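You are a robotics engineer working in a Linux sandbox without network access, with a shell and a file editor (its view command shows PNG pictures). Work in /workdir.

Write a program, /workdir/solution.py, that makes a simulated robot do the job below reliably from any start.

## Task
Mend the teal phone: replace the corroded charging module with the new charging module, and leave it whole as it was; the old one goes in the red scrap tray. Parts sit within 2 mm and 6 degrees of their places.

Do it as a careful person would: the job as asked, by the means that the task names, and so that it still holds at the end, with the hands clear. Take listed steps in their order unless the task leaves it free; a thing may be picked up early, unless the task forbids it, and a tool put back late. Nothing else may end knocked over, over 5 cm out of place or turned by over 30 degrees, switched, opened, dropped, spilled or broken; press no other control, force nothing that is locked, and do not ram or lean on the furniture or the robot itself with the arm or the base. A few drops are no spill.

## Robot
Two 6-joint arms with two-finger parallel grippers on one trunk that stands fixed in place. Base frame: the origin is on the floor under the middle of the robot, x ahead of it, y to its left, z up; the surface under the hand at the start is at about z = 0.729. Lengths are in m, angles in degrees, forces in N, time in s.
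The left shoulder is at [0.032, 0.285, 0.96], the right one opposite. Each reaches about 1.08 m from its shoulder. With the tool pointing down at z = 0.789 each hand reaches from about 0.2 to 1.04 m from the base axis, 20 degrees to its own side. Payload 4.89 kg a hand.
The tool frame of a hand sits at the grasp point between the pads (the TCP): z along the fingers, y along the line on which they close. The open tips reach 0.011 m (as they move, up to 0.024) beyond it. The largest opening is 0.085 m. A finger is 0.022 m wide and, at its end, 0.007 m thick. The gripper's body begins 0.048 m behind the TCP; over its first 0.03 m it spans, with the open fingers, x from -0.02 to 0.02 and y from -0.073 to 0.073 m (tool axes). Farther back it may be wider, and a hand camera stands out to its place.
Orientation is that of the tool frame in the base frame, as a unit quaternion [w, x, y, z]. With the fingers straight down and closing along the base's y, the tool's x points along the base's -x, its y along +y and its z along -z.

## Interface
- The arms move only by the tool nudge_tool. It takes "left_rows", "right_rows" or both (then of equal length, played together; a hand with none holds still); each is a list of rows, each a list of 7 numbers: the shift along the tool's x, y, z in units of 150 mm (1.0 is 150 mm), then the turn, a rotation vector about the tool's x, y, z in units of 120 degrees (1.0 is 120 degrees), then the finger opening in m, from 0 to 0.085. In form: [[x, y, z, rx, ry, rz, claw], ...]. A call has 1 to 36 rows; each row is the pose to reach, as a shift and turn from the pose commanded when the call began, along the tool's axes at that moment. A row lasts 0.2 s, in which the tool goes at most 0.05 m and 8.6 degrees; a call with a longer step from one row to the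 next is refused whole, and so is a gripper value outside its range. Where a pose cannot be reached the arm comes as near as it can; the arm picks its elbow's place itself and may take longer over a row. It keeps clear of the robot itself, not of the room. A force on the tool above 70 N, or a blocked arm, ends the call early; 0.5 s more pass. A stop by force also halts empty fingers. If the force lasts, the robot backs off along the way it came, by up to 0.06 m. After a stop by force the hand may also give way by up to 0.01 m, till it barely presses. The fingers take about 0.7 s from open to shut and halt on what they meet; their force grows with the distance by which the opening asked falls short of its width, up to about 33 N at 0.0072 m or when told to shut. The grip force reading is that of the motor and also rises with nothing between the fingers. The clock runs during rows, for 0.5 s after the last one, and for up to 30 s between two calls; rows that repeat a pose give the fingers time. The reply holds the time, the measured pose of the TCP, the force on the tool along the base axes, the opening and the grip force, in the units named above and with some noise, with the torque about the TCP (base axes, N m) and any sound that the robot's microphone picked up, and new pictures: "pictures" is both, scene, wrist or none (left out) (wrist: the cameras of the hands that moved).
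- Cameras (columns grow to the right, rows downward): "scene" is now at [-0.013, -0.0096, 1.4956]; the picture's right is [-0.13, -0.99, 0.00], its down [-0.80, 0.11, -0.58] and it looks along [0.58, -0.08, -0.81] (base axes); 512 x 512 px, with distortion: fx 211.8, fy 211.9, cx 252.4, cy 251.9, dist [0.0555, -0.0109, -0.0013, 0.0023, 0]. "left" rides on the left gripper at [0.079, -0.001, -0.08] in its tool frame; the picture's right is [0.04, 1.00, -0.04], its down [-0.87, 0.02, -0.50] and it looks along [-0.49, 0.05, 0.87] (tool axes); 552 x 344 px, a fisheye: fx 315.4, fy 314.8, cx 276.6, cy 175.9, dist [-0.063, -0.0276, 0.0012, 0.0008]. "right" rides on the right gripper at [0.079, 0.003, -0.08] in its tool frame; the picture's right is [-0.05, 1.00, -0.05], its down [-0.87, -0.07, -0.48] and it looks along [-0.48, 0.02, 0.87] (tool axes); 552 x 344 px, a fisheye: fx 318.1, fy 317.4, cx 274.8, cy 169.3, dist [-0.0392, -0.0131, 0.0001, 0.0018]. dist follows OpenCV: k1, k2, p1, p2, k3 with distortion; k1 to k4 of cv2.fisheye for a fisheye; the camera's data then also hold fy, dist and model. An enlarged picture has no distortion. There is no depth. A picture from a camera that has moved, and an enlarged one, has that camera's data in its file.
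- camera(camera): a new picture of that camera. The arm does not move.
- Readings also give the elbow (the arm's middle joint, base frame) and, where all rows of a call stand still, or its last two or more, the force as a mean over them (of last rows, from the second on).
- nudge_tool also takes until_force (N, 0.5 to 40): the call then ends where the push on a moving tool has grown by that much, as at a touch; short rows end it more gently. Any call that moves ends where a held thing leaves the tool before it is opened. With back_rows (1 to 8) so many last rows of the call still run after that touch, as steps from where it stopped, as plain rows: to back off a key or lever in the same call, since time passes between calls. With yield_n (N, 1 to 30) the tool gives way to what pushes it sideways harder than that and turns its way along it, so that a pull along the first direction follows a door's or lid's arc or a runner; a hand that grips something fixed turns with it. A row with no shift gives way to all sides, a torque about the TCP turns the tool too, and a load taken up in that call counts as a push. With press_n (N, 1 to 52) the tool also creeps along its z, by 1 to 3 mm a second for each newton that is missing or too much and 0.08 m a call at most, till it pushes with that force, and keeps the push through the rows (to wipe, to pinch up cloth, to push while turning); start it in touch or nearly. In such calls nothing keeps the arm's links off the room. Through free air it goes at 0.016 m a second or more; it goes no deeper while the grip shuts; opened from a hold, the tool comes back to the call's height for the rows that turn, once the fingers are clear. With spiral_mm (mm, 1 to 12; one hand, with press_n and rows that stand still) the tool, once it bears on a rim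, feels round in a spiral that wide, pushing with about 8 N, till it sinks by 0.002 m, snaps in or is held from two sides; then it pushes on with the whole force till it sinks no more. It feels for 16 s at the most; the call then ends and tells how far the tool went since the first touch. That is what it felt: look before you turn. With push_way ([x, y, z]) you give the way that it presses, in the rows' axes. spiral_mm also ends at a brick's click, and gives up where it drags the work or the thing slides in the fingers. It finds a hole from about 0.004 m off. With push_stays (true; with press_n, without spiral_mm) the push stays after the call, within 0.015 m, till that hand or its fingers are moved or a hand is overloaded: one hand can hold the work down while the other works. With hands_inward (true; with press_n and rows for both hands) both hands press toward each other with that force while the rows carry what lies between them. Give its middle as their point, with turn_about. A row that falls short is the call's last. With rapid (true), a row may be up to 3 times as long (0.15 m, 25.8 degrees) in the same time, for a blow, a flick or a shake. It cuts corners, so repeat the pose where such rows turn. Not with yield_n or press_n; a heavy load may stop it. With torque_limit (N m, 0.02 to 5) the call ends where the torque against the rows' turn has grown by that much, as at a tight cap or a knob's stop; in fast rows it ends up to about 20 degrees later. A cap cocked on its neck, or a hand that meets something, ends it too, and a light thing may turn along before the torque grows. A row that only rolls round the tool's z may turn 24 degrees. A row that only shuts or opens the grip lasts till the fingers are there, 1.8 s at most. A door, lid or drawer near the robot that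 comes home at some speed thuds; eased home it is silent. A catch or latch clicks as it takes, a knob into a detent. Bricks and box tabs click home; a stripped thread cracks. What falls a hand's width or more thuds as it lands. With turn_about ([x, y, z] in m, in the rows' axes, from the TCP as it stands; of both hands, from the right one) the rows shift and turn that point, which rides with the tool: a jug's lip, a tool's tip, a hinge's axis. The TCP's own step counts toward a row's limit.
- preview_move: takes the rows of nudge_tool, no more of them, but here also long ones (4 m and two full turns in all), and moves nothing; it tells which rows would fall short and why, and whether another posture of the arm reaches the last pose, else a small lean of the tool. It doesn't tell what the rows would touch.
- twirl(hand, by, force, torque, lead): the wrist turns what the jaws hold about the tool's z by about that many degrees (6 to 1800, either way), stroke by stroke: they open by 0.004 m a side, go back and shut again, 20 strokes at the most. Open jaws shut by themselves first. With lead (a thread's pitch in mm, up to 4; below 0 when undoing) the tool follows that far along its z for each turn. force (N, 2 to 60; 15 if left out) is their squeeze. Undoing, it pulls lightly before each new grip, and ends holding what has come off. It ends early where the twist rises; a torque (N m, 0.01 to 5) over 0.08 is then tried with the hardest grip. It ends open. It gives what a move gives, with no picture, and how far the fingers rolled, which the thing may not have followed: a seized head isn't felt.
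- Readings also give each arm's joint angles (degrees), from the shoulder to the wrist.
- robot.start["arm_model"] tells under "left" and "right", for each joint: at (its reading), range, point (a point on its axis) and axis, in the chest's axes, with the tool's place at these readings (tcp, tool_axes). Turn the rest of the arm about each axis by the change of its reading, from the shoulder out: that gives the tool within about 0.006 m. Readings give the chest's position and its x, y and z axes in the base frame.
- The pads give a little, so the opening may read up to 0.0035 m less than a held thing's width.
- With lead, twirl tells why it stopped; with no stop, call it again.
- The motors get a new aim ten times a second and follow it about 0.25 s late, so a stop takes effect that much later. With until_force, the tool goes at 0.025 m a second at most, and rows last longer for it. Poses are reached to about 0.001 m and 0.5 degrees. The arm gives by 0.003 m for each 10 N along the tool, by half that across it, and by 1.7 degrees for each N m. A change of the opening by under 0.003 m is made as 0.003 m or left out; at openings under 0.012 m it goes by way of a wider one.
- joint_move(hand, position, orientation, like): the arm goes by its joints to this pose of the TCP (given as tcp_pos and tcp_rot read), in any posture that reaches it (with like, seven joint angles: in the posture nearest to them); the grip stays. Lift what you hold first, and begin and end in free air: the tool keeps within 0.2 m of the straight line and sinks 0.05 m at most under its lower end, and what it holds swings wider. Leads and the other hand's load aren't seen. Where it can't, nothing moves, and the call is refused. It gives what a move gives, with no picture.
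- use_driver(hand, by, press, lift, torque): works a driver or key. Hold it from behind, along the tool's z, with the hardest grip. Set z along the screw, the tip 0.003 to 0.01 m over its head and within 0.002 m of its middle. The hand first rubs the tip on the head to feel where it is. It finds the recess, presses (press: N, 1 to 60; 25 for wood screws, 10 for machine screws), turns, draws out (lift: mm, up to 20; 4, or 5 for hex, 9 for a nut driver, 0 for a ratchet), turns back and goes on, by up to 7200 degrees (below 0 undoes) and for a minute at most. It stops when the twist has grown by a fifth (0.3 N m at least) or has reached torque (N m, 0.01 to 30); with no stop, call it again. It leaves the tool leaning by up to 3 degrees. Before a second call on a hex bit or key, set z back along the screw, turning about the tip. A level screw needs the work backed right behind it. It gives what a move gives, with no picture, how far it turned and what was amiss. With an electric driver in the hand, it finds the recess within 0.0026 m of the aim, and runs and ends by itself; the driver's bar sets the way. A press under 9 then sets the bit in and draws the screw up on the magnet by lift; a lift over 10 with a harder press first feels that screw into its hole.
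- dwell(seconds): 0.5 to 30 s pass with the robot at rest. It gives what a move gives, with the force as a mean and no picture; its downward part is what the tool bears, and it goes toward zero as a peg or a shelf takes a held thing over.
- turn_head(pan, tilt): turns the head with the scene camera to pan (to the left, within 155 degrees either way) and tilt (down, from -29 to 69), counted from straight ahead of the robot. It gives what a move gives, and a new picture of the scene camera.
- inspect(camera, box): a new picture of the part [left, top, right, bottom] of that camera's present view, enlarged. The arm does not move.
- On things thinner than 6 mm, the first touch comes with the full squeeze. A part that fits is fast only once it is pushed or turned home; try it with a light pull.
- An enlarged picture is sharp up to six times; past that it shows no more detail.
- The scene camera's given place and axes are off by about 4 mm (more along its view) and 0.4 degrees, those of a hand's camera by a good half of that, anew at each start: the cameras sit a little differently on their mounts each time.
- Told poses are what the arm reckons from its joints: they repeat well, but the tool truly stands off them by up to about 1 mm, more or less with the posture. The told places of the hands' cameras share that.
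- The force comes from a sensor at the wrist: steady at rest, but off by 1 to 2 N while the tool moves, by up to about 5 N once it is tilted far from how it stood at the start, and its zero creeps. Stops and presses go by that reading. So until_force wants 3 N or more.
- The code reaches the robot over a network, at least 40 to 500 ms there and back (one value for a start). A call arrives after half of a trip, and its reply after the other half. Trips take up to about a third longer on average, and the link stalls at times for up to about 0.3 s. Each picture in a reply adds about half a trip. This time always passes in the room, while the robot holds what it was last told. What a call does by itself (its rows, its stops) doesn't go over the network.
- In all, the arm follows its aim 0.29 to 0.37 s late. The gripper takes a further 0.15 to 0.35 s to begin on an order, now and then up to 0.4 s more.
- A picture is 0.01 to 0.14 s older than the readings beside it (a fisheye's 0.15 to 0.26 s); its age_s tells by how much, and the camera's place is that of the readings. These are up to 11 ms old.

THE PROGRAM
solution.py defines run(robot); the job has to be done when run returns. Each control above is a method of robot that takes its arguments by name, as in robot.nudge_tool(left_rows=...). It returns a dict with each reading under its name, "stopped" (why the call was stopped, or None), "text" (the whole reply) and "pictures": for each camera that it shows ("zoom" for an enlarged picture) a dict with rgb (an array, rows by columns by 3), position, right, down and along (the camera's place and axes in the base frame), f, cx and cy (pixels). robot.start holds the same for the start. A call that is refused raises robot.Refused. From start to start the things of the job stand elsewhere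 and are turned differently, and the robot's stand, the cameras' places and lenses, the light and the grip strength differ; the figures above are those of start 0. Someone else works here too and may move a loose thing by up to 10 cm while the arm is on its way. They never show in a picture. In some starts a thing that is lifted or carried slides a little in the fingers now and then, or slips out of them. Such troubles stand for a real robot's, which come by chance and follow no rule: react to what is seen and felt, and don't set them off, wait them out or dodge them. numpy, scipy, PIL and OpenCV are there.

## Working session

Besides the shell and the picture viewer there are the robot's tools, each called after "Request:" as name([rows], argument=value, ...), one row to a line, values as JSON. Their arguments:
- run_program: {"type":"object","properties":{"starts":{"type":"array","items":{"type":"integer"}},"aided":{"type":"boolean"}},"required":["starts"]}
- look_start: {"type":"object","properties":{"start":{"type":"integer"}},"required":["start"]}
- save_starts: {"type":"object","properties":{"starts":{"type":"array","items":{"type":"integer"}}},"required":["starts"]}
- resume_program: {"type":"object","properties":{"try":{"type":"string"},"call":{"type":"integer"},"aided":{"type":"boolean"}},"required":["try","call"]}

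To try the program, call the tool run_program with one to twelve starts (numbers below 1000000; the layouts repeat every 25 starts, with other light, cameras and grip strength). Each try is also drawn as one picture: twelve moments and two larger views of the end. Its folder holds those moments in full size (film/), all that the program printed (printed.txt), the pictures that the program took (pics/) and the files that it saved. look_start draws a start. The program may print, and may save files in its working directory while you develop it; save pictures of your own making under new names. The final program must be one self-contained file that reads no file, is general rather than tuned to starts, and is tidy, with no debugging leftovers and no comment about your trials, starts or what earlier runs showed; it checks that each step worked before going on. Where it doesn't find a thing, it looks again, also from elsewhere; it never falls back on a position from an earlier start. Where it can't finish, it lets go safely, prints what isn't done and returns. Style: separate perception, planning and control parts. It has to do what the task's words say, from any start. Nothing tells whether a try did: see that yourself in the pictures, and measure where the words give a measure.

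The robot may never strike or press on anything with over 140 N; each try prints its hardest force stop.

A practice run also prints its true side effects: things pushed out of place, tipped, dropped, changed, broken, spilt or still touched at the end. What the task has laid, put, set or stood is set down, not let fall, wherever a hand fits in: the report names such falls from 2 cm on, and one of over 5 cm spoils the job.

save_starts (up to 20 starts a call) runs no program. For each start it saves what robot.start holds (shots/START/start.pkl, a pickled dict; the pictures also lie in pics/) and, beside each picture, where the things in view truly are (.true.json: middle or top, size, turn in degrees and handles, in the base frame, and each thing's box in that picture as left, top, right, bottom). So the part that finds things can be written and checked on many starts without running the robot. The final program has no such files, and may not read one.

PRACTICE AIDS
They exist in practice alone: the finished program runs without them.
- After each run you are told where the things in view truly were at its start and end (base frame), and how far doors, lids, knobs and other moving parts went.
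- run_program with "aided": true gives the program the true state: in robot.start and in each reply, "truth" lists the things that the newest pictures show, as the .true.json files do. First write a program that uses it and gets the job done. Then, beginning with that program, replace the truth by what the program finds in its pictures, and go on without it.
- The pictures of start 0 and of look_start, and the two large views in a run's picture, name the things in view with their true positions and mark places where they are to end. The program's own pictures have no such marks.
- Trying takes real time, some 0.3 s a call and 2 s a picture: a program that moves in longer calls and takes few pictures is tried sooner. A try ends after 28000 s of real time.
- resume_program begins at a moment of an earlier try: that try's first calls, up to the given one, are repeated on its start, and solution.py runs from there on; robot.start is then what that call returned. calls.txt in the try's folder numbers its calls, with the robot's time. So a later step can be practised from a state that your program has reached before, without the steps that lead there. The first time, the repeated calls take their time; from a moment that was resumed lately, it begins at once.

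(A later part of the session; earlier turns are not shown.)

```bash
cd /workdir && cat src/1_model.py
```

```text
"""Mend the teal phone: swap its corroded charging module for the new one.

The hand that has to stretch less takes the phone apart from the top (cover, battery, speaker, link strip), lays the
parts on the bench mat, puts the corroded module in the scrap tray and builds the phone up again round the new one.
Every part is looked at before it is taken and after it is seated, and is pressed till it snaps. One that has been
moved or has slipped is searched for, raked into the open if need be, and turned face up with the other hand's help.

Sections: geometry, what the things look like, perception, planning, control, the job.
Poses are 4 x 4 matrices in metres. A part's frame lies in the middle of its top face with z up; once the part
is fitted, x points to the phone's camera end. The phone's frame lies amid the holder's four screw heads.
"""
from collections import Counter
from contextlib import suppress
from dataclasses import dataclass, field, replace
from itertools import product

import cv2
import numpy as np
from scipy import fft
from scipy.optimize import least_squares
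from scipy.spatial.transform import Rotation

MM = 1e-3


class Setback(Exception):
    """A step went wrong in a way that another attempt may put right."""


class Stray(Setback):
    """A part shows at a place but lies on neither face."""

    def __init__(self, part, place):
        super().__init__(f"the {part.name} does not lie flat")
        self.place = place


def ask(robot, control, **arguments):
    """Call one of the robot's controls; a refusal counts as a setback."""
    try:
        return getattr(robot, control)(**arguments)
    except robot.Refused as refusal:
        raise Setback(f"{control} was refused: {refusal}") from refusal


# ======================================================================================================
# Geometry
# ======================================================================================================

inv = np.linalg.inv


def pose(position=(0, 0, 0), yaw=0.0, pitch=0.0, roll=0.0):
    matrix = np.eye(4)
    matrix[:3, :3] = Rotation.from_euler("ZYX", [yaw, pitch, roll], degrees=True).as_matrix()
    matrix[:3, 3] = position
    return matrix


def twist(vector):
    """The pose of a shift (first three numbers) and a rotation vector (last three)."""
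    matrix = np.eye(4)
    matrix[:3, :3] = Rotation.from_rotvec(vector[3:]).as_matrix()
    matrix[:3, 3] = vector[:3]
    return matrix


def untwist(matrix):
    return np.r_[matrix[:3, 3], Rotation.from_matrix(matrix[:3, :3]).as_rotvec()]


def apply(matrix, points):
    return np.asarray(points, float) @ matrix[:3, :3].T + matrix[:3, 3]


def shifted(matrix, by):
    return pose(by) @ matrix


def raised(matrix, by):
    return shifted(matrix, (0, 0, by))


def at_height(matrix, z):
    return raised(matrix, z - matrix[2, 3])


def yaw_of(matrix):
    return np.degrees(np.arctan2(matrix[1, 0] - matrix[0, 1], matrix[0, 0] + matrix[1, 1]))


def tilt_of(matrix):
    return np.degrees(np.arccos(np.clip(matrix[2, 2], -1, 1)))


def levelled(matrix):
    return pose(matrix[:3, 3], yaw_of(matrix))


def apart(first, second):
    """Level distance between two poses."""
    return np.linalg.norm(first[:2, 3] - second[:2, 3])


def wrap(angle):
    return (angle + 180) % 360 - 180


def square(centre, half):
    """Corners of a level square."""
    return np.asarray(centre) + half * np.array([[1, 1, 0], [1, -1, 0], [-1, -1, 0], [-1, 1, 0]])


def outside(points, place, half):
    """How far points lie outside a level rectangle round a pose; negative within it."""
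    return (np.abs(apply(inv(levelled(place)), points)[..., :2]) - half).max(-1)


def blocked(points, eye, boxes):
    """Which points are hidden from the eye by axis-parallel boxes, each a (low corner, high corner)."""
    hidden = np.zeros(points.shape[:-1], bool)
    rays = eye - points + 1e-12
    for low, high in boxes:
        first, second = (low - points) / rays, (high - points) / rays
        enter, leave = np.minimum(first, second).max(-1), np.maximum(first, second).min(-1)
        hidden |= (enter < leave) & (leave > 0) & (enter < 1)
    return hidden


# ======================================================================================================
# What the things look like: millimetres at nominal size; the true size is measured on the holder
# ======================================================================================================

COLOURS = {
    "teal": (35, 115, 120), "blue": (55, 85, 140), "brown": (115, 85, 62), "orange": (205, 122, 42),
    "yellow": (215, 180, 60), "red": (170, 42, 36), "black": (48, 48, 48), "white": (190, 190, 190),
}


@dataclass(frozen=True)
class Block:
    """A box; one without thickness is a print on a face."""
    colour: str
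    centre: tuple
    half: tuple
    top: float = 0.0
    thick: float = 0.0
    radius: float = 0.0             # of the corners, seen from above
    bevel: float = 0.0              # radius of the upper and lower edges
    yaw: float = 0.0
    sides: tuple = (0, 1, 2, 3)     # those that show as an edge: +x, +y, -x, -y


@dataclass(frozen=True)
class Hold:
    """A way to take a part or, without depth, to press on it."""
    width: float                    # between the fingers
    depth: float                    # of the fingertips below the part's top
    at: tuple = (0, 0)
    yaw: float = 0.0
    play: float = 7.0               # how much wider than the part the fingers come down
    lean: float = field(default=0.0, compare=False)     # round the line on which the fingers close, to reach farther


@dataclass(frozen=True)
class Part:
    name: str
    blocks: tuple
    seat: tuple                     # x and z of the part's frame in the phone's
    holds: tuple                    # those for which the fingers have room inside the phone
    spare_holds: tuple
    relay: tuple                    # two holds that two hands can have at once, one from each face
    presses: tuple = (Hold(0, 0),)  # the ways to press it home


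def module_blocks(board, port):
    return (Block(board, (0, 0), (11.5, 20.9), thick=4.4, radius=1.2, bevel=0.65),
            Block(port, (-7.5, 0), (3.8, 4.15), top=0.15, sides=(0, 1, 3)),
            Block(board, (16.3, 0), (4.5, 7.25), top=-2.65, thick=1.75, sides=(0, 1, 3)),
            Block("yellow", (16.45, 0), (2.45, 5.3), top=-2.65))


COVER_ENDS = (Hold(62.9, 9.0, (-35, 0)), Hold(62.9, 9.0, (35, 0)))
COVER = Part(
    "back cover",
    (Block("teal", (0, 0), (69.0, 31.4), thick=12.2, radius=7.7, bevel=1.0),
     Block("white", (-23.0, -2.1), (11.65, 18.95), yaw=4.0)),
    seat=(0, 12.7), holds=(Hold(62.9, 9.0),), spare_holds=COVER_ENDS, relay=COVER_ENDS)

BATTERY_SIDES, BATTERY_ENDS = Hold(46.0, 6.0), Hold(58.5, 6.0, yaw=90)
BATTERY = Part(
    "battery",
    (Block("black", (0, 0), (29.25, 23.0), thick=7.6, radius=1.5, bevel=1.15),
     Block("white", (-7.3, 0), (14.75, 18.9)),
     Block("yellow", (20.35, 0), (2.75, 22.05))),
    seat=(-0.9, 10.2), holds=(BATTERY_SIDES,), relay=(BATTERY_SIDES, BATTERY_ENDS),
    spare_holds=(BATTERY_ENDS, replace(BATTERY_SIDES, at=(-20, 0)), replace(BATTERY_ENDS, at=(0, -14)),
                 replace(BATTERY_SIDES, at=(20, 0)), replace(BATTERY_ENDS, at=(0, 14))))

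SPEAKER_ENDS, SPEAKER_SIDES = Hold(53.2, 6.2), Hold(22.4, 5.0, yaw=90)
SPEAKER = Part(
    "speaker box",
    (Block("black", (0, 0), (11.2, 26.5), thick=4.4, radius=1.0, bevel=1.05),
     Block("white", (0, -13.6), (7.4, 9.5), radius=5.4),
     Block("black", (0, -25.0), (10.0, 1.3), top=-4.4, thick=4.8, sides=()),
     Block("black", (0, 25.0), (10.0, 1.3), top=-4.4, thick=4.8, sides=())),
    seat=(-52.8, 10.5), holds=(SPEAKER_ENDS,), relay=(SPEAKER_ENDS, SPEAKER_SIDES),
    spare_holds=tuple(replace(SPEAKER_SIDES, at=(0, y)) for y in (0, -16, 16)))

STRIP_PLUGS = (Hold(14.7, 4.2, (31, 0)), Hold(14.7, 4.2, (-31, 0)))
STRIP = Part(
    "link strip",
    (Block("orange", (0, 0), (30.2, 7.3), top=-6.55, thick=0.9, sides=(1, 3)),
     Block("white", (-34.85, 0), (4.75, 7.35), thick=7.45, bevel=0.5),
     Block("white", (34.85, 0), (4.75, 7.35), thick=7.45, bevel=0.5),
     Block("white", (-34.85, 0), (3.2, 5.8)),
     Block("white", (34.85, 0), (3.2, 5.8))),
    seat=(-0.9, 9.0), holds=(STRIP_PLUGS[0], replace(STRIP_PLUGS[1], at=(-28, 0))), relay=STRIP_PLUGS,
    spare_holds=tuple(Hold(9.5, 5.0, at, yaw=90) for at in product((34.85, -34.85), (5.5, -5.5))),
    presses=(Hold(63, 0, yaw=90), Hold(0, 0, (-34.85, 0))))

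MODULE_ENDS, MODULE_SIDES = Hold(41.8, 3.4, play=5), Hold(23.0, 3.6, yaw=90, play=4)
NEW_MODULE = Part(
    "new module", module_blocks("blue", "white"),
    seat=(-52.8, 5.9), holds=(MODULE_ENDS, MODULE_SIDES), relay=(MODULE_ENDS, Hold(32.0, 3.8, (4.5, 0), yaw=90)),
    spare_holds=tuple(replace(MODULE_SIDES, at=(0, y), play=7) for y in (-19, 19)))
OLD_MODULE = replace(NEW_MODULE, name="corroded module", blocks=module_blocks("brown", "brown"),
                     holds=(MODULE_SIDES, replace(MODULE_ENDS, play=3)))

STACK = (STRIP, SPEAKER, BATTERY, COVER)       # what lies over the module, in the order of fitting


def overturned(part):
    """A part that has rolled onto its face, as a part of its own."""
    height = max(block.thick - block.top for block in part.blocks)
    blocks = tuple(replace(block, top=block.thick - block.top - height) for block in part.blocks if block.thick)
    holds = tuple(replace(hold, depth=0.8 * height) for hold in part.relay)
    return Part(f"overturned {part.name}", blocks, part.seat, holds, spare_holds=(), relay=holds)


UNDERSIDES = {part: overturned(part) for part in (*STACK, OLD_MODULE, NEW_MODULE)}
OTHER_SIDE = {**UNDERSIDES, **{underside: part for part, underside in UNDERSIDES.items()}}

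SCREWS = np.array([(x * 80.5, y * 25.1, 0) for x in (-1, 1) for y in (-1, 1)])
SCREW_RADIUS = 3.2
HOLDER_PLATE = Block("white", (0, 0), (100.3, 57.5), top=-4.2, thick=16.8, radius=6.0)
CLOSED_PHONE = (
    HOLDER_PLATE,
    Block("black", (-80.4, 0), (10.8, 35.4), thick=4.0),
    Block("black", (80.4, 0), (10.8, 35.4), thick=4.0),
    *(replace(block, top=COVER.seat[1]) for block in COVER.blocks),
)
PHONE_HALF = (91.2, 35.4)   # with its clamps
BOARD_LEVEL = -21.0         # parts board and bench mat, in the phone's frame
MAT_LEVEL = -28.4
TRAY_HALF = (50.0, 40.0)
TRAY_FLOOR = 4.0            # above the board
TRAY_HEIGHT = 20.0
PROUD = 1.2                 # a part that lies in its seat stands so much higher till it is pressed home


class Shape:
    """Blocks at their true size, as outline points with normals and as coloured points on the top faces."""

    def __init__(self, blocks, scale=1.0):
        unit = scale * MM
        size = max(np.hypot(*np.add(np.abs(block.centre), block.half)) for block in blocks)
        outline = [(owner, *spot) for owner, block in enumerate(blocks) for spot in self._outline(block, size / 16)]
        self.owners, points, self.normals = map(np.array, zip(*outline))
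        self.points = points * unit
        self.radius, self.half = size * unit, np.abs(self.points[:, :2]).max(0)
        self.height = max(block.thick - block.top for block in blocks) * unit
        self.thick, self.bevel = np.array([(block.thick, block.bevel) for block in blocks])[self.owners].T * unit
        self.solids = [self._core(block) * unit for block in blocks if block.thick]
        self.faces = [(block.colour, self._face(block, blocks[i + 1:]) * unit) for i, block in enumerate(blocks)]

    @staticmethod
    def _frame(block):
        return pose((*block.centre, block.top), block.yaw)

    @staticmethod
    def _core(block):
        half = np.subtract(block.half, 0.1 + 0.3 * max(block.radius, block.bevel))
        skin = 0.1 + 0.3 * block.bevel
        return np.array([[*(block.centre - half), block.top - block.thick + skin],
                         [*(block.centre + half), block.top - skin]])

    @classmethod
    def _outline(cls, block, spacing):
        for side in block.sides:
            frame = cls._frame(block) @ pose(yaw=90 * side)
            out, along = block.half[::-1] if side % 2 else block.half
            straight = along - max(block.radius, 1.0)
            spots = [(out, y, 1, 0) for y in np.linspace(-straight, straight, max(3, round(2 * straight / spacing)))]
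            if block.radius > 2:
                spots += [(out + block.radius * (np.cos(a) - 1), along + block.radius * (np.sin(a) - 1),
                           np.cos(a), np.sin(a)) for a in np.radians([18, 36, 54, 72])]
            for x, y, *normal in spots:
                yield apply(frame, (x, y, 0)), frame[:3, :2] @ normal

    @classmethod
    def _face(cls, block, above):
        steps = np.linspace(-0.85, 0.85, 9)
        points = apply(cls._frame(block), [(x * block.half[0], y * block.half[1], 0) for x in steps for y in steps])
        for other in above:
            bare = (np.abs(apply(inv(cls._frame(other)), points)[:, :2]) > np.add(other.half, 1.0)).any(1)
            points = points[bare] if bare.any() else points
        return points

    def surround(self, margin):
        """Points round the shape, about a margin outside it."""
        return self.points + margin * self.normals

    def outline_from(self, eye):
        """The outline points for an eye in the shape's frame, which of them it sees and which lie at a wall's foot."""
        sight = eye - self.points
        lean = np.arctan2((sight * self.normals).sum(1), sight[:, 2])
        foot = (lean > 0) & (self.thick > 0)
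        drop = np.where(foot, self.thick - self.bevel, self.bevel) + self.bevel * np.sin(lean)
        points = self.points - self.normals * (self.bevel * (1 - np.cos(lean)))[:, None] - np.outer(drop, (0, 0, 1))
        return points, ~blocked(points, eye, self.solids), foot


MAX_OPENING = 0.085
FINGER_WIDTH = 0.022


def finger_reach(opening):
    """How far the fingertips stand beyond the grasp point; the linkage pushes them out as it shuts."""
    return np.interp(opening / MM, [0, 8, 15, 25, 35, 45, 55, 65, 75, 85],
                     [24.0, 24.3, 24.3, 23.9, 23.2, 21.8, 20.1, 17.7, 14.6, 11.0]) * MM


def finger_boxes(opening):
    """Boxes round the pads, links and body of a gripper, in the hand's frame."""
    side, tip = opening / 2 / MM, -finger_reach(opening) / MM
    boxes = [((-38, -45, 48), (38, 45, 150))]
    for x, near, far, low, high in ((12, side - 1, side + 9, tip - 1, tip + 40),
                                    (15, side + 5, side + 24, tip + 14, tip + 60),
                                    (21, side + 5, 75, tip + 36, 90)):
        boxes += [((-x, near, low), (x, far, high)), ((-x, -far, low), (x, -near, high))]
    return np.array(boxes) * MM
```

```bash
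cd /workdir && cat src/3_planning.py src/4_control.py
```

```text
# ======================================================================================================
# Planning
# ======================================================================================================

class Arm:
    """Where an arm can put its hand."""

    SPAN = 0.80                 # from shoulder to wrist, with the elbow still a little bent
    WRIST_LENGTH = 0.10         # in the plane of the arm, square to the hand
    WRIST_OFFSET = 0.133        # inward from that plane
    HAND_LENGTH = 0.242
    WRIST_RANGE = 160           # degrees either way

    def __init__(self, shoulder):
        self.shoulder = shoulder

    def own(self, place):
        """A pose that is given for the right arm, mirrored if this is the left."""
        mirror = np.diag([1, -np.sign(self.shoulder[1]), 1, 1])
        return mirror @ place @ mirror

    def stretch(self, points):
        return np.linalg.norm(points[..., :2] - self.shoulder[:2], axis=-1)

    def strain(self, phone, tray):
        """How far the job makes the arm stretch; over the tray the hand may lean much more than in the phone."""
        return max(self.stretch(phone[:3, 3]), self.stretch(tray[:3, 3]) - 0.09)

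    def heading(self, point):
        """The way that the arm points when its hand is over a point."""
        x, y, _ = point - self.shoulder
        outward = np.arcsin(min(self.WRIST_OFFSET / np.hypot(x, y), 1)) * np.sign(self.shoulder[1])
        return np.degrees(np.arctan2(y, x) + outward)

    def wrist_turn(self, hand):
        """How far from the middle of its range the wrist stands at a pose of the hand."""
        return wrap(yaw_of(hand) - self.heading(hand[:3, 3]))

    def turned_to(self, hand):
        """A pose of the hand, or its like with the fingers swapped if the wrist does not turn so far."""
        return hand if abs(self.wrist_turn(hand)) < self.WRIST_RANGE else hand @ pose(yaw=180)

    def reaches(self, hand):
        top = hand @ pose((0, 0, self.HAND_LENGTH))
        (back, out), (upright, up) = (inv(pose(self.shoulder, self.heading(top[:3, 3]))) @ top)[::2, 2:]
        wrist = (out, up) - np.array([upright, -back]) * self.WRIST_LENGTH / np.hypot(upright, back)
        return np.linalg.norm(wrist) < self.SPAN

    def leant(self, hand, z):
        """A pose of the hand, tipped back over an edge at height z under it till the arm reaches."""
        edge = pose((*hand[:2, 3], z), self.heading(hand[:3, 3])) @ pose((-0.025, 0, 0))
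        poses = [edge @ pose(pitch=-lean) @ inv(edge) @ hand for lean in range(0, 37, 2)]
        return next(filter(self.reaches, poses), poses[-1])


class Bench:
    """What is known about the work place, and the hand poses that follow from it."""

    def __init__(self, phone, scale, arm):
        self.phone, self.scale, self.unit, self.arm = phone, scale, scale * MM, arm
        self.shapes = {part: Shape(part.blocks, scale) for part in OTHER_SIDE}
        self.fitted = {*STACK, OLD_MODULE}
        self.places = {part: self.seat(part) for part in self.fitted}
        self.misses = Counter()         # failed grasps on each part where it now lies
        self.tray = self.mat_points = self.mat_room = None

    def level(self, height):
        """The z of a nominal height in the phone's frame."""
        return self.phone[2, 3] + height * self.unit

    def seat(self, part):
        return self.phone @ pose(np.array([part.seat[0], 0, part.seat[1]]) * self.unit)

    def note(self, part, place):
        self.places.pop(OTHER_SIDE[part], None)
        self.places[part] = place

    def lies_in_seat(self, part, place, proud=PROUD + 1.0):
        """Whether both ends of a part are over its seat, and no higher than given (mm)."""
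        x, y = self.shapes[part].half
        ends = np.array([[x, 0, 0], [-x, 0, 0], [0, y, 0], [0, -y, 0]])
        off = (apply(inv(self.seat(part)) @ place, ends) - ends) / MM
        return np.abs(off[:, :2]).max() < 1.3 and off[:, 2].mean() < proud and off[:, 2].max() < proud + 0.8

    def over_phone(self, place):
        return outside(place[:3, 3], self.phone, np.multiply(PHONE_HALF, self.unit)) < 0

    def others(self, part):
        """The phone and all parts but one, each as a pose and a half size."""
        return [(self.seat(COVER), np.multiply(PHONE_HALF, self.unit)),
                *((place, self.shapes[other].half) for other, place in self.places.items()
                  if other not in (part, OTHER_SIDE[part]))]

    def leant(self, hold, *places):
        """A hold with the least lean at which the arm reaches it at some places, or else at the first; or None."""
        for lean in sorted(range(-24, 25, 2), key=abs):
            if all(self.arm.reaches(self.grasp(replace(hold, lean=lean), place)) for place in places):
                return replace(hold, lean=lean)
        return self.leant(hold, places[0]) if places[1:] else None

    def reachable(self, holds, *places):
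        """Those of some holds that the arm reaches, the nearly upright ones first."""
        return sorted(filter(None, (self.leant(hold, *places) for hold in holds)), key=lambda h: max(abs(h.lean), 4))

    def holds(self, part, place):
        """The ways to take a part at a place, first those in which the fingers close level."""
        holds = self.reachable(part.holds, place, self.seat(part) if part in UNDERSIDES else place)
        if not self.lies_in_seat(part, place):
            holds += self.reachable(part.spare_holds, place)
        return sorted(holds or part.holds, key=lambda hold: max(abs((place @ pose(yaw=hold.yaw))[2, 1]), 0.15))

    def touch(self, part, presses):
        """The hand's pose and opening at which its fingertips meet a fitted part in one of some ways."""
        press = (self.reachable(presses, self.seat(part)) or presses)[0]
        return self.grasp(press, self.seat(part)), self.width(press)

    def hold(self, part, place):
        """How to take a part at a place: anew after each miss."""
        holds = self.holds(part, place)
        return holds[self.misses[part] % len(holds)]

    def hemmed_in(self, part):
        """Whether a part outside the phone has been missed in every hold."""
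        place = self.places[part]
        return self.misses[part] >= len(self.holds(part, place)) and not self.over_phone(place)

    def hold_spots(self, part):
        place = self.places[part]
        return [place @ pose(np.array([*at, 0]) * self.unit) for at in {hold.at for hold in part.relay}]

    def ways_out(self, part, spots):
        """Level poses at some spots with x pointing into the open, best first; by choice across a spot's own x."""
        things = [*self.others(part), (self.phone, np.multiply(HOLDER_PLATE.half, self.unit))]

        def merit(way):
            end = apply(way, (RAKE_STROKE, 0, 0))
            to_rim = np.inf if self.tray is None else abs(outside(end, self.tray, np.multiply(TRAY_HALF, MM)))
            room = min(0.04, to_rim, *(outside(end, *thing) for thing in things))
            return room + 0.025 * abs(way[:3, 0] @ spots[0][:3, 1]) - max(self.arm.stretch(end), UPRIGHT_REACH)

        ways = [levelled(spot) @ pose(yaw=turn) for spot in spots for turn in (90, -90, 0, 180)]
        return sorted(ways, key=merit, reverse=True)

    def width(self, hold):
        return hold.width * self.unit

    def grasp(self, hold, place):
        """The hand's pose for a hold on a part at a place; what leaning fingertips have below its top is centred."""
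        slope, depth = np.radians(hold.lean), hold.depth * self.unit
        below = min(FINGER_WIDTH, depth / max(abs(np.tan(slope)), 1e-9))
        side = np.sign(hold.lean) / 2
        tips = place @ pose(np.array([*hold.at, -hold.depth]) * self.unit, hold.yaw)
        corner = tips @ pose((-side * below, 0, 0), pitch=-hold.lean)
        return corner @ pose((side * FINGER_WIDTH, 0, finger_reach(self.width(hold))))

    def takeover(self, underside, place, given):
        """How to take a part from a hand that has the given hold on its underside: hold, hand pose and part pose."""
        hold = OTHER_SIDE[underside].relay[1 - underside.relay.index(given)]
        hold = replace(hold, depth=hold.depth + 3, play=14)
        place = place @ pose((0, 0, -self.shapes[underside].height), roll=180)
        grasp = self.grasp(hold, place)
        return hold, grasp if -110 < yaw_of(self.arm.own(grasp)) < 70 else grasp @ pose(yaw=180), place

    def hover(self, hold, place, height):
        """An upright hand pose over the grasp, no lower than clears everything on the bench."""
        above = raised(levelled(self.grasp(hold, place)), height)
        return at_height(above, max(above[2, 3], self.travel_level))

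    @property
    def travel_level(self):
        return self.level(COVER.seat[1] + 8) + finger_reach(0)

    def carry_level(self, part):
        """The z at which a carried part's top goes: low, but with its underside above the open phone."""
        return self.level(SPEAKER.seat[1] + 5) + self.shapes[part].height

    def resting_levels(self, part):
        """The heights at which the top of a loose part may lie."""
        return [self.level(height) + self.shapes[part].height
                for height in (MAT_LEVEL, BOARD_LEVEL + 4, HOLDER_PLATE.top, OLD_MODULE.seat[1])]

    def within_reach(self, place):
        """Whether the hand gets to a place and has room there; the leaflet stands behind the phone."""
        return self.arm.stretch(place[:3, 3]) < LEANING_REACH and place[0, 3] < self.phone[0, 3] + 0.14

    def room_beside(self, place, radius):
        return np.linalg.norm(self.mat_points[:, :2] - place[:2, 3], axis=1) - radius

    def keep_off(self, place):
        """Note that something lies on the mat at a place."""
        self.mat_room = np.minimum(self.mat_room, self.room_beside(place, 0.04))

    def parking(self, part, yaw, arm):
        """A place on the bare mat for an arm to lay a part, near the phone and clear of the other parts."""
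        points = self.mat_points
        needed = self.shapes[part].radius + 0.025
        room = np.min([self.mat_room] + [self.room_beside(place, self.shapes[other].radius + 0.005)
                                         for other, place in self.places.items() if other != part], axis=0)
        stretches = np.array([self.arm.stretch(points), arm.stretch(points)])
        cost = np.linalg.norm(points[:, :2] - self.phone[:2, 3], axis=1) + 0.2 * stretches.mean(0)
        usable = (room > needed) & (points[:, 0] < self.phone[0, 3])
        usable &= (stretches.min(0) > 0.35) & (stretches.max(0) < UPRIGHT_REACH - 0.05)
        if not usable.any():
            raise Setback(f"no free place on the mat for the {part.name}")
        x, y, _ = points[usable][cost[usable].argmin()]
        return pose((x, y, self.level(MAT_LEVEL) + self.shapes[part].height), yaw_of(self.phone) + yaw)

    def scrap_place(self, grip):
        """Where the old module goes in the tray, with the fingers opening along the tray's length.

        A hand that has to lean turns its camera outward instead, where it stays high and looks down into the tray.
        """
        middle = np.r_[self.tray[:2, 3], self.level(BOARD_LEVEL + TRAY_FLOOR) + self.shapes[OLD_MODULE].height]
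        yaw = wrap(2 * (yaw_of(self.tray) + 90)) / 2
        if self.arm.stretch(middle) > UPRIGHT_REACH:
            yaw = self.arm.heading(middle) + 145
        return self.arm.leant(pose(middle, yaw + yaw_of(grip)) @ inv(grip), middle[2]) @ grip

    def at_tray_height(self, place):
        return self.level(MAT_LEVEL + TRAY_FLOOR + 2) < place[2, 3] < self.level(BOARD_LEVEL + TRAY_HEIGHT)

    def within_tray(self, place):
        return self.tray is not None and outside(place[:3, 3], self.tray, np.multiply(TRAY_HALF, MM)) < -0.012


UPRIGHT_REACH = 0.90        # from the shoulder, seen from above
LEANING_REACH = 1.08
RAKE_STROKE = 0.035

# Hand poses in the phone's frame that show the holder's screws from several sides.
SURVEY_STATIONS = (pose((0.035, 0, 0.125), pitch=-18), pose((0, 0.025, 0.105), yaw=85), pose((-0.055, 0, 0.060)),
                   pose((0, -0.025, 0.105), yaw=-85), pose((0.100, 0, 0.065)))

# Poses of the right hand; those of the left are their mirror images.
REST = pose((0.44, -0.31, 1.20))                            # clear of the other arm and of the head camera's view
STANDBY = pose((0.58, -0.30, 1.00))                         # while the other hand gets ready to take a part
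OFFER = pose((0.50, -0.02, 0.99), yaw=45, pitch=-70)        # holding the part out to it


def interpolate(start, goal, pace):
    """Poses along a straight move, none farther from the last than a row allows."""
    change = untwist(inv(start) @ goal)
    count = int(np.ceil(max(np.linalg.norm(change[:3]) / pace, np.degrees(np.linalg.norm(change[3:])) / 8, 1) - 1e-6))
    return [start @ twist(change * (i + 1) / count) for i in range(count)]


# ======================================================================================================
# Control
# ======================================================================================================

class Hand:
    """One arm and its gripper. Poses are of the grasp point: x away from the hand camera, z up the fingers."""

    TOOL_AXES = np.diag([-1.0, 1.0, -1.0, 1.0])
    TOUCH = 3.5                 # N
    SIDE_GIVE = 0.15 * MM       # per newton
    BACK_OFF = pose((0, 0, 0.07))

    def __init__(self, robot, side):
        self.robot, self.side = robot, side
        self.sounds = ""
        self.loaded = self.swung = False
        self._read(robot.start)
        self.aim = self.pose
        self.opening = min(self.width, MAX_OPENING)
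        self.arm = Arm(np.add(robot.start["chest position"], robot.start["arm_model"][side]["point"][0]))

    def _read(self, reply):
        w, x, y, z = reply[f"{self.side}_tcp_rot"]
        tool = twist(np.r_[reply[f"{self.side}_tcp_pos"], Rotation.from_quat([x, y, z, w]).as_rotvec()])
        self.pose = tool @ self.TOOL_AXES
        self.width = reply[f"{self.side}_gripper_width"]
        self.force = np.array(reply[f"{self.side}_wrist_force"])
        self.sounds += " ".join(line for line in reply["text"].splitlines() if line.startswith("heard"))

    def _play(self, poses, **options):
        """Send poses as rows; returns why the arm stopped early, or None."""
        for first in range(0, len(poses), 36):
            batch, start = poses[first:first + 36], self.aim
            changes = [untwist(self.TOOL_AXES @ inv(start) @ goal @ self.TOOL_AXES) for goal in batch]
            rows = [np.r_[change[:3] / 0.15, np.degrees(change[3:]) / 120, self.opening].tolist() for change in changes]
            reply = ask(self.robot, "nudge_tool", **{f"{self.side}_rows": rows}, **options)
            self._read(reply)
            self.aim = self.pose if "as far as the arm can" in reply["text"] else batch[-1]
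            if reply["stopped"]:
                self.aim = self.pose
                if "row's line" in reply["stopped"]:
                    way = batch[-1][:3, 3] - start[:3, 3]
                    self.aim = shifted(start, way * ((self.pose - start)[:3, 3] @ way) / (way @ way + 1e-12))
                return reply["stopped"]
        return None

    def move(self, *goals, pace=0.03, settle=1):
        poses = []
        for start, goal in zip((self.aim, *goals), goals):
            poses += interpolate(start, goal, pace)
        stopped = self._play(poses + poses[-1:] * settle)
        if stopped and "left the tool" in stopped and not self.loaded:
            # Empty fingers that spring back after a hard push feel to the robot like a lost load.
            stopped = self._play(interpolate(self.aim, goals[0], pace))
            if not stopped and goals[1:]:
                self.move(*goals[1:], pace=pace, settle=settle)
        if stopped:
            raise Setback(stopped)

    def feel(self, goal, pace=1.0 * MM):
        """Creep toward a pose; returns whether something was touched: that is, felt twice in one place."""
        last = None
        while stopped := self._play(interpolate(self.aim, goal, pace) + [goal], until_force=self.TOUCH):
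            if "as was asked" not in stopped:
                raise Setback(stopped)
            if last is not None and np.linalg.norm((self.pose - last)[:3, 3]) < 0.7 * MM:
                return True
            last = self.pose
        return False

    def drag(self, goal):
        """From a touch, slide toward a pose with the fingertips bearing lightly on what is under them."""
        stopped = self._play(interpolate(self.aim, goal, 1.5 * MM), press_n=4, until_force=12)
        self.aim = self.pose
        if stopped and "as was asked" not in stopped:
            raise Setback(stopped)

    def travel(self, goal, level, opening=None, pace=0.03):
        """Rise to a level, cross over with the wrist turning the way that is open to it, and go to the goal."""
        level = max(level, min(self.aim[2, 3], goal[2, 3]))
        start, end = (at_height(place, max(level, place[2, 3])) for place in (self.aim, goal))
        if opening is not None:
            if self.aim[2, 3] < level - 2 * MM:
                self.move(start, settle=0)
            self.opening = min(opening, MAX_OPENING)
        way = [start, end, goal]
        turn = self.arm.wrist_turn(end) - self.arm.wrist_turn(start)
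        if abs(turn) > 120:
            first, second = start @ pose(yaw=turn / 2), end @ pose(yaw=-turn / 2)
            way.insert(1, first @ twist(untwist(inv(first) @ second) / 2))
        self.move(*way, pace=pace, settle=1 if abs(self.opening - self.width) < 0.01 else 4)
        # Rows count from the robot's own aim, which stops leave uncertain; in free air the pose shows it.
        drift = untwist(inv(self.aim) @ self.pose)
        slight = np.linalg.norm(drift[:3]) < 4 * MM and np.linalg.norm(drift[3:]) < np.radians(3)
        self.aim = self.aim @ twist(0.4 * drift) if slight else self.pose

    def swing_toward(self, goal, opening=None):
        """Go upright to a place short of a strongly tilted pose, and swing the fingers toward it there."""
        short = goal @ self.BACK_OFF
        self.travel(levelled(short), short[2, 3], opening)
        self.swung = True
        self.move(short)

    def point_down(self):
        if self.swung:
            back = self.aim @ self.BACK_OFF
            self.move(back, levelled(back), pace=0.02)
            self.swung = False

    def withdraw(self, to=REST):
        self.point_down()
        self.travel(self.arm.own(to), 0.86)

    def set_fingers(self, opening):
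        self.opening = float(np.clip(opening, 0, MAX_OPENING))
        self.move(self.aim, settle=2)

    @property
    def squeezes(self):
        return self.width > self.opening + 1.5 * MM

    def holds(self, width):
        return self.squeezes and abs(self.width - width) < 2 * MM

    def close_on(self, width, squeeze):
        self.set_fingers(width - MM)        # fingers that shut hard at once ride up on whatever they stand on
        self.set_fingers(width - squeeze)
        self.loaded = self.holds(width)
        return self.loaded

    def open_to(self, opening):
        self.loaded = False
        self.set_fingers(opening)

    def press(self, most):
        """Push straight down ever harder, from a touch, till something snaps or the force is reached."""
        start, rest = self.aim, self.force
        for _ in range(14):
            push = self.force - rest
            if "snap" in self.sounds or push[2] > most:
                break
            self.move(shifted(self.aim, (*push[:2] * self.SIDE_GIVE, -2.0 * MM)), pace=2.0 * MM)
        self.move(raised(start, 2 * MM), pace=3 * MM)
```

```bash
cd /workdir && cat src/2_perception.py
```

```text
# ======================================================================================================
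# Perception
# ======================================================================================================

def told_pose(picture):
    """A camera's pose as the robot tells it: x right, y down, z along the view."""
    matrix = pose(picture["position"])
    axes = np.column_stack([picture["right"], picture["down"], picture["along"]])
    matrix[:3, :3] = Rotation.from_matrix(axes).as_matrix()
    return matrix


def chroma(rgb):
    logs = np.log(np.asarray(rgb, float) + 12)
    return logs[..., [0, 2]] - logs[..., [1]]


class Camera:
    """Takes enlarged pictures of chosen places. It rides on the given hand, or else stands still."""

    def __init__(self, robot, name, picture, hand=None):
        self.robot, self.name, self.lens, self.hand = robot, name, picture, hand
        self.mount = inv(hand.pose) @ told_pose(picture) if hand else told_pose(picture)
        self.correction = np.eye(4)
        self.balance = np.ones(3)

    def pixels(self, points):
        """Where points lie in the camera's own, distorted picture."""
        local = apply(inv(self.hand.pose @ self.mount if self.hand else self.mount), points)
        flat = local[:, :2] / np.maximum(local[:, 2:], 1e-3)
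        radius = np.linalg.norm(flat, axis=1, keepdims=True) + 1e-9
        k = self.lens.get("dist", (0, 0))
        if self.lens.get("model") == "fisheye":
            angle = np.arctan(radius)
            flat = flat * angle * (1 + k[0] * angle ** 2 + k[1] * angle ** 4) / radius
        else:
            flat = flat * (1 + k[0] * np.minimum(radius, 1.3) ** 2 + k[1] * np.minimum(radius, 1.3) ** 4)
        return flat * self.lens["f"] + (self.lens["cx"], self.lens["cy"])

    def look(self, points):
        size = np.array(self.lens["rgb"].shape[1::-1])
        pixels = self.pixels(points)
        low = np.clip(np.floor(pixels.min(0)), 0, size - 24)
        high = np.clip(np.ceil(pixels.max(0)), low + 24, size)
        reply = ask(self.robot, "inspect", camera=self.name, box=[int(v) for v in (*low, *high)])
        return View(reply["pictures"]["zoom"], self)


class View:
    """An enlarged picture, free of distortion, with the camera's place."""

    def __init__(self, picture, camera):
        self.camera = camera
        self.told = told_pose(picture)
        self.focal, self.centre = picture["f"], np.array([picture["cx"], picture["cy"]])
        self.rgb = cv2.GaussianBlur(np.asarray(picture["rgb"], np.float32), (0, 0), 0.8)
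        self.light = np.percentile(self.rgb.mean(2), 80)
        self.fingers = (camera.hand.pose, finger_boxes(camera.hand.width)) if camera.hand else None

    @property
    def pose(self):
        return self.told @ self.camera.correction

    @property
    def eye(self):
        return self.pose[:3, 3]

    def project(self, points, correction=None):
        local = apply(inv(self.pose if correction is None else self.told @ correction), points)
        return local[..., :2] / np.maximum(local[..., 2:], 1e-3) * self.focal + self.centre

    def pixel_size(self, point):
        return apply(inv(self.pose), point)[2] / self.focal

    def slide(self, points, z):
        """The points at height z that look the same as the given ones."""
        return self.eye + (points - self.eye) * (z - self.eye[2]) / (points[..., 2:] - self.eye[2])

    def shows(self, points):
        """Which points lie in the picture and clear of the fingers."""
        pixels = self.project(points)
        seen = ((pixels > 3) & (pixels < np.array(self.rgb.shape[1::-1]) - 4)).all(-1)
        if self.fingers:
            to_hand = inv(self.fingers[0])
            seen &= ~blocked(apply(to_hand, points), apply(to_hand, self.eye), self.fingers[1])
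        return seen

    def colours(self, points):
        """The colours seen at a two-dimensional array of points."""
        pixels = self.project(points).astype(np.float32)
        seen = cv2.remap(self.rgb, pixels[..., 0], pixels[..., 1], cv2.INTER_LINEAR, borderMode=cv2.BORDER_REPLICATE)
        return seen * self.camera.balance

    def plan(self, centre, half, step):
        """A level grid of points (rows along x, columns along y) and the colours seen on it."""
        offsets = np.arange(-round(half / step), round(half / step) + 1) * step
        points = np.stack(np.meshgrid(offsets, offsets, [0.0], indexing="ij"), -1)[:, :, 0] + centre
        return points, self.colours(points)

    def likeness(self, rgb, colour):
        """From 0 to 1, how well colours of this picture pass for a named one, be it paler or deeper."""
        seen, wanted = chroma(rgb), chroma(COLOURS[colour])
        strength = np.clip(seen @ wanted / (wanted @ wanted + 1e-9), 0.6, 1.8)
        miss = np.linalg.norm(seen - strength[..., None] * wanted, axis=-1) / (0.17 + 0.12 * np.linalg.norm(wanted))
        shade = np.log((rgb.mean(-1) + 12) / (self.light + 12))
        darkest, lightest = {"black": (-9, -0.65), "white": (-0.45, 9), "brown": (-1.3, -0.2)}.get(colour, (-1.6, 9))
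        return np.exp(-0.5 * (miss ** 2 + ((shade - np.clip(shade, darkest, lightest)) / 0.2) ** 2))

    def colour_match(self, shape, place):
        """How well the picture bears a shape's colours where it would lie."""
        marks = []
        for colour, face in shape.faces:
            points = apply(place, face)
            if (seen := self.shows(points)).any():
                marks.append(self.likeness(self.colours(points[None, seen])[0], colour).mean())
            elif not marks:
                return 0.0
        return np.sqrt(marks[0] * np.mean(marks))


@dataclass
class Sighting:
    pose: np.ndarray
    score: float


def best(sightings):
    return max(sightings, key=lambda sighting: sighting.score)


def edge_directions(rgb):
    """Edge strength (0 to 1) and doubled edge angle at each pixel, as complex numbers."""
    smooth = cv2.GaussianBlur(np.log(rgb + 25).astype(np.float32), (0, 0), 1.1)
    along_x, along_y = np.gradient(smooth, axis=(0, 1))
    edges = ((along_x + 1j * along_y) ** 2).sum(2)
    return edges / ((along_x ** 2 + along_y ** 2).sum(2) + 0.04 ** 2)


def search(view, shape, centre, half, yaws=range(-180, 180, 5)):
    """The likeliest level pose of a shape within a square of a picture, by its outline and its colours."""
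    step = shape.radius / 32
    margin = 44
    grid, rgb = view.plan(centre, half + margin * step, step)
    edges = edge_directions(rgb) * view.shows(grid)
    size = [fft.next_fast_len(n) for n in edges.shape]
    spectrum = fft.fft2(edges.astype(np.complex64), size)
    candidates = []
    for yaw in yaws:
        place = pose(centre, yaw)
        points, seen, _ = shape.outline_from(apply(inv(place), view.eye))
        flat = view.slide(apply(place, points[seen]), centre[2]) - centre
        cells = np.round(flat[:, :2] / step).astype(int) % size
        normals = shape.normals[seen] @ place[:3, :3].T
        template = np.zeros(size, np.complex64)
        np.add.at(template, tuple(cells.T), (normals[:, 0] + 1j * normals[:, 1]) ** 2 / len(normals))
        scores = fft.ifft2(spectrum * fft.fft2(template).conj()).real
        scores = scores[margin:len(grid) - margin, margin:len(grid) - margin]
        for _ in range(4):
            row, column = np.unravel_index(scores.argmax(), scores.shape)
            candidates.append((scores[row, column], grid[row + margin, column + margin], yaw))
            scores[max(row - 8, 0):row + 9, max(column - 8, 0):column + 9] = 0
    found = Sighting(pose(centre), 0.0)
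    for outline_score, position, yaw in sorted(candidates, key=lambda candidate: -candidate[0]):
        if outline_score <= found.score:
            break
        place = pose(position, yaw)
        found = best([found, Sighting(place, outline_score * view.colour_match(shape, place))])
    return found


def resemblance(first, second):
    """From 0 to 1, how well two colours of one picture pass for the same surface."""
    shade = np.log((first.mean(-1) + 12) / (second.mean(-1) + 12))
    return np.exp(-0.5 * (np.sum((chroma(first) - chroma(second)) ** 2, -1) / 0.18 ** 2 + shade ** 2 / 0.35 ** 2))


def trace_edges(view, points, normals, along, span, inside):
    """For each point, how far along its normal a face of the inside colour ends, and whether it clearly does."""
    step, flank = 0.7 * view.pixel_size(points.mean(0)), 5
    count = max(4, int(np.ceil(span / step)))
    offsets = np.arange(-count - flank, count + flank + 1) * step
    lines = points[:, None] + normals[:, None] * offsets[:, None]
    profile = np.mean([view.colours(lines + along[:, None] * k * step) for k in (-4, -2, 0, 2, 4)], 0)
    slope = 2 * np.linalg.norm(np.gradient(np.sqrt(profile + 4), axis=1), axis=2)[:, flank:-flank]
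    within = resemblance(profile, inside[:, None])
    ends = 0.1 + within[:, :-2 * flank] * (1 - 0.6 * within[:, 2 * flank:])
    offsets = offsets[flank:-flank]
    crest = np.zeros_like(slope, bool)
    crest[:, 1:-1] = (slope[:, 1:-1] > slope[:, :-2]) & (slope[:, 1:-1] >= slope[:, 2:])
    merit = crest * slope ** 2 / (slope ** 2 + 0.5 ** 2) * ends * np.exp(-0.7 * (offsets / offsets[-1]) ** 2)
    peak = np.clip(merit.argmax(1), 1, 2 * count - 1)
    before, top, after = (slope[np.arange(len(points)), peak + k] for k in (-1, 0, 1))
    fraction = np.clip(0.5 * (after - before) / np.maximum(2 * top - before - after, 1e-6), -0.5, 0.5)
    return offsets[peak] + fraction * step, crest.any(1) & (top > 0.25)


def sight_planes(view, shape, place, span, sunk):
    """Outline points of a shape, each with the plane through the eye and the edge seen near it.

    Also returns how many points were looked for. The wall feet of a sunk shape are taken to be hidden.
    """
    local, seen, foot = shape.outline_from(apply(inv(place), view.eye))
    usable = seen & view.shows(apply(place, local)) & ~(foot & sunk)
    if not usable.any():
        return np.zeros((0, 3)), np.zeros((0, 4)), 0
    faces = np.array([np.median(view.colours(apply(place, face)[None])[0], 0) for _, face in shape.faces])
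    walls = view.colours(apply(place, local + np.outer(0.4 * shape.thick, (0, 0, 1)))[None])[0]
    inside = np.where(foot[:, None], walls, faces[shape.owners])[usable]
    points, normals = apply(place, local[usable]), shape.normals[usable] @ place[:3, :3].T
    along = np.cross(normals, place[:3, 2])
    offsets, clear = trace_edges(view, points, normals, along, span, inside)
    planes = np.cross(points + normals * offsets[:, None] - view.eye, along)[clear]
    planes /= np.linalg.norm(planes, axis=1, keepdims=True)
    return local[usable][clear], np.column_stack([planes, planes @ view.eye]), usable.sum()


def fit(views, shape, guess, freedom, sunk=False, spans=(2.5, 1.5, 0.9, 0.6)):
    """Draw a shape's outline onto the edges in some pictures.

    freedom is how far the guess may be off, in its own frame: three shifts (mm) and three turns (degrees).
    The score is the share of the outline that was found, times the match of the colours.
    """
    unit = np.r_[np.multiply(freedom[:3], MM), np.radians(freedom[3:])]
    change, place = np.zeros(6), guess
    for span in spans:
        anchors, planes, sought = zip(*(sight_planes(view, shape, place, span * MM, sunk) for view in views))
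        anchors, planes = np.vstack(anchors), np.vstack(planes)
        if len(anchors) < 15:
            return Sighting(guess, 0.0)
        for _ in range(7):
            miss = ((apply(place, anchors) * planes[:, :3]).sum(1) - planes[:, 3]) / MM
            across = planes[:, :3] @ place[:3, :3]
            slopes = np.column_stack([across, np.cross(anchors, across)]) * unit / MM
            weighted = slopes.T / (1 + (miss / (0.3 * span)) ** 2) / (0.5 * span) ** 2
            change = change - np.linalg.solve(weighted @ slopes + np.eye(6), weighted @ miss + change)
            place = guess @ twist(change * unit)
    found = np.sum(np.abs(miss) < 0.35) / sum(sought)
    return Sighting(place, found * np.sqrt(max(view.colour_match(shape, place) for view in views)))


def fit_leaning(views, shape, guess, lean=10, sunk=False):
    """Fit a shape that may lean any way."""
    leans = [pose(pitch=pitch * lean, roll=roll * lean) for pitch, roll in ((0, 0), (1, 0), (-1, 0), (0, 1), (0, -1))]
    return best(fit(views, shape, guess @ lean, (6, 6, 10, 10, 10, 6), sunk) for lean in leans)


def recognise(view, shape, near, half, levels):
    """The likeliest pose of a shape that lies within a square round a point, at about one of some heights."""
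    starts = [search(view, shape, view.slide(near, z), half).pose for z in levels]
    return fit_leaning([view], shape, best(fit_leaning([view], shape, start, lean=20) for start in starts).pose)


def find_screw(view, near, half):
    """The pixel of the bright screw head on a black clamp that lies near a point, or None."""
    step, radius = 0.25 * MM, SCREW_RADIUS * MM
    grid, rgb = view.plan(near, half + 2 * radius, step)
    reach = round(2 * radius / step)
    disc = (np.hypot(*np.mgrid[-reach:reach + 1, -reach:reach + 1]) * step < radius).astype(np.float32)
    scores = cv2.matchTemplate(np.log(rgb.mean(2) + 12).astype(np.float32), disc, cv2.TM_CCOEFF_NORMED)
    row, column = np.unravel_index(scores.argmax(), scores.shape)
    if scores[row, column] < 0.7:
        return None
    centre = grid[row + reach, column + reach]
    angles = np.linspace(0, 2 * np.pi, 32, endpoint=False)
    normals = np.column_stack([np.cos(angles), np.sin(angles), 0 * angles])
    terms = np.column_stack([normals[:, :2], np.ones(len(angles))])
    for span in (1.2 * MM, 0.7 * MM):
        rim, head = centre + radius * normals, view.colours([[centre]])[0]
        offsets, clear = trace_edges(view, rim, normals, np.cross(normals, (0, 0, 1)), span, head)
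        if not (clear & view.shows(rim)).all():
            return None
        solution = np.linalg.lstsq(terms, offsets, rcond=None)[0]
        centre, radius = centre + (*solution[:2], 0), radius + solution[2]
    return view.project(centre) if np.std(offsets - terms @ solution) < 0.09 * MM else None


def screw_marks(views, phone, scale):
    """Each screw of the holder that some pictures show, as a (view, screw, pixel)."""
    marks = [(view, screw, find_screw(view, apply(phone, screw * scale * MM), 0.021))
             for view in views for screw in SCREWS]
    return [mark for mark in marks if mark[2] is not None]


def survey_holder(marks, guess):
    """The phone's pose and size and the hand camera's true seat, from marks of the screws.

    Also returns the typical miss, in mm.
    """
    unit = np.array([0.02, 0.02, 0.02, 10, 0.04, *[2 * MM] * 3, *np.radians([0.3] * 3)])

    def unpack(values):
        values = values * unit
        return guess @ pose(values[:3], values[3]), 1 + values[4], twist(values[5:])

    def misses(values):
        phone, scale, correction = unpack(values)
        return np.concatenate([(view.project(apply(phone, screw * scale * MM), correction) - pixel)
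                               * view.pixel_size(phone[:3, 3]) / MM for view, screw, pixel in marks])

    solution = least_squares(lambda values: np.r_[misses(values) / 0.1, values], np.zeros(len(unit)), loss="soft_l1",
                             f_scale=2.0).x
    return (*unpack(solution), np.median(np.abs(misses(solution))))


def balance_white(view, phone):
    """Set a camera's colour balance by the bare sides of the grey holder and the board beside it."""
    points = [(x, y, z) for x in range(-60, 61, 10) for y, z in ((-75, -21), (-48, -4), (48, -4), (75, -21))]
    view.camera.balance = np.ones(3)
    rgb = view.colours(apply(phone, np.array(points) * MM)[None])[0] + 1
    view.camera.balance = 1 / np.clip(np.median(rgb / rgb.mean(1, keepdims=True), axis=0), 0.75, 1.3)


def find_tray(view, centre, half):
    """The red tray (x along its length) within a square at half its height."""
    step = 2 * MM
    grid, rgb = view.plan(centre, half, step)
    tint = chroma(rgb)
    red = ((tint[..., 0] > 0.4) & (tint[..., 1] > -0.6 * tint[..., 0])).astype(np.float32)
    red = cv2.morphologyEx(red, cv2.MORPH_CLOSE, np.ones((5, 5), np.uint8))
    seen = view.shows(grid).astype(np.float32)
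    offsets = np.stack([*np.mgrid[-40:41, -40:41], np.zeros((81, 81))], -1) * step
    most, found = 0.0, Sighting(pose(centre), 0.0)
    for yaw in range(-90, 90, 5):
        inside = (np.abs(apply(pose(yaw=-yaw), offsets))[..., :2] < np.multiply(TRAY_HALF, MM)).all(2)
        kernel = cv2.GaussianBlur((inside / inside.sum()).astype(np.float32), (0, 0), 2)
        evidence, share = (cv2.filter2D(layer, -1, kernel, borderType=cv2.BORDER_CONSTANT)
                           for layer in ((1.4 * red - 0.4) * seen, seen))
        peak = np.unravel_index(evidence.argmax(), evidence.shape)
        if evidence[peak] > most:
            most, found = evidence[peak], Sighting(pose(grid[peak], yaw), evidence[peak] / max(share[peak], 0.35))
    return found


def find_newcomer(before, view, colour, centre, half, known):
    """Of the patches that an earlier picture lacks, the one most like a colour (x along its length), or None.

    The known things, each a (pose, half size), are left out.
    """
    step = 1.5 * MM
    grid, rgb = view.plan(centre, half, step)
    earlier = before.colours(grid)
    changed = resemblance(rgb, earlier * np.median(rgb / (earlier + 1), axis=(0, 1))) < 0.4
    changed &= view.shows(grid) & before.shows(grid)
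    for place, size in known:
        changed &= outside(view.slide(grid, place[2, 3]), place, size) > 0.012
    count, labels = cv2.connectedComponents(changed.astype(np.uint8))
    likeness, patches = view.likeness(rgb, colour), []
    for label in range(1, count):
        points, marks = grid[labels == label], likeness[labels == label]
        if len(points) * (step / MM) ** 2 > 100 and (score := np.percentile(marks, 85)) > 0.33:
            length = np.linalg.eigh(np.cov(points[:, :2].T, aweights=marks ** 2))[1][:, 1]
            middle = np.average(points, axis=0, weights=marks ** 2)
            patches.append(Sighting(pose(middle, np.degrees(np.arctan2(length[1], length[0]))), score))
    return best(patches).pose if patches else None


def find_free_mat(view, centre, half):
    """A grid on the bench, and how far each of its points lies from anything that is not bare green mat."""
    step = 3 * MM
    grid, rgb = view.plan(centre, half, step)
    tint = chroma(cv2.GaussianBlur(rgb, (0, 0), 1.0))
    greenness = -tint.sum(2)
    least = max(0.4 * np.percentile(greenness, 75), 0.06)
    green = (greenness > least) & (-tint[..., 0] > least / 2) & (np.abs(edge_directions(rgb)) < 0.8)
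    green &= view.shows(grid)
    room = cv2.distanceTransform(np.pad(green, 1).astype(np.uint8), cv2.DIST_L2, 5)[1:-1, 1:-1]
    return grid.reshape(-1, 3), room.ravel() * step
```

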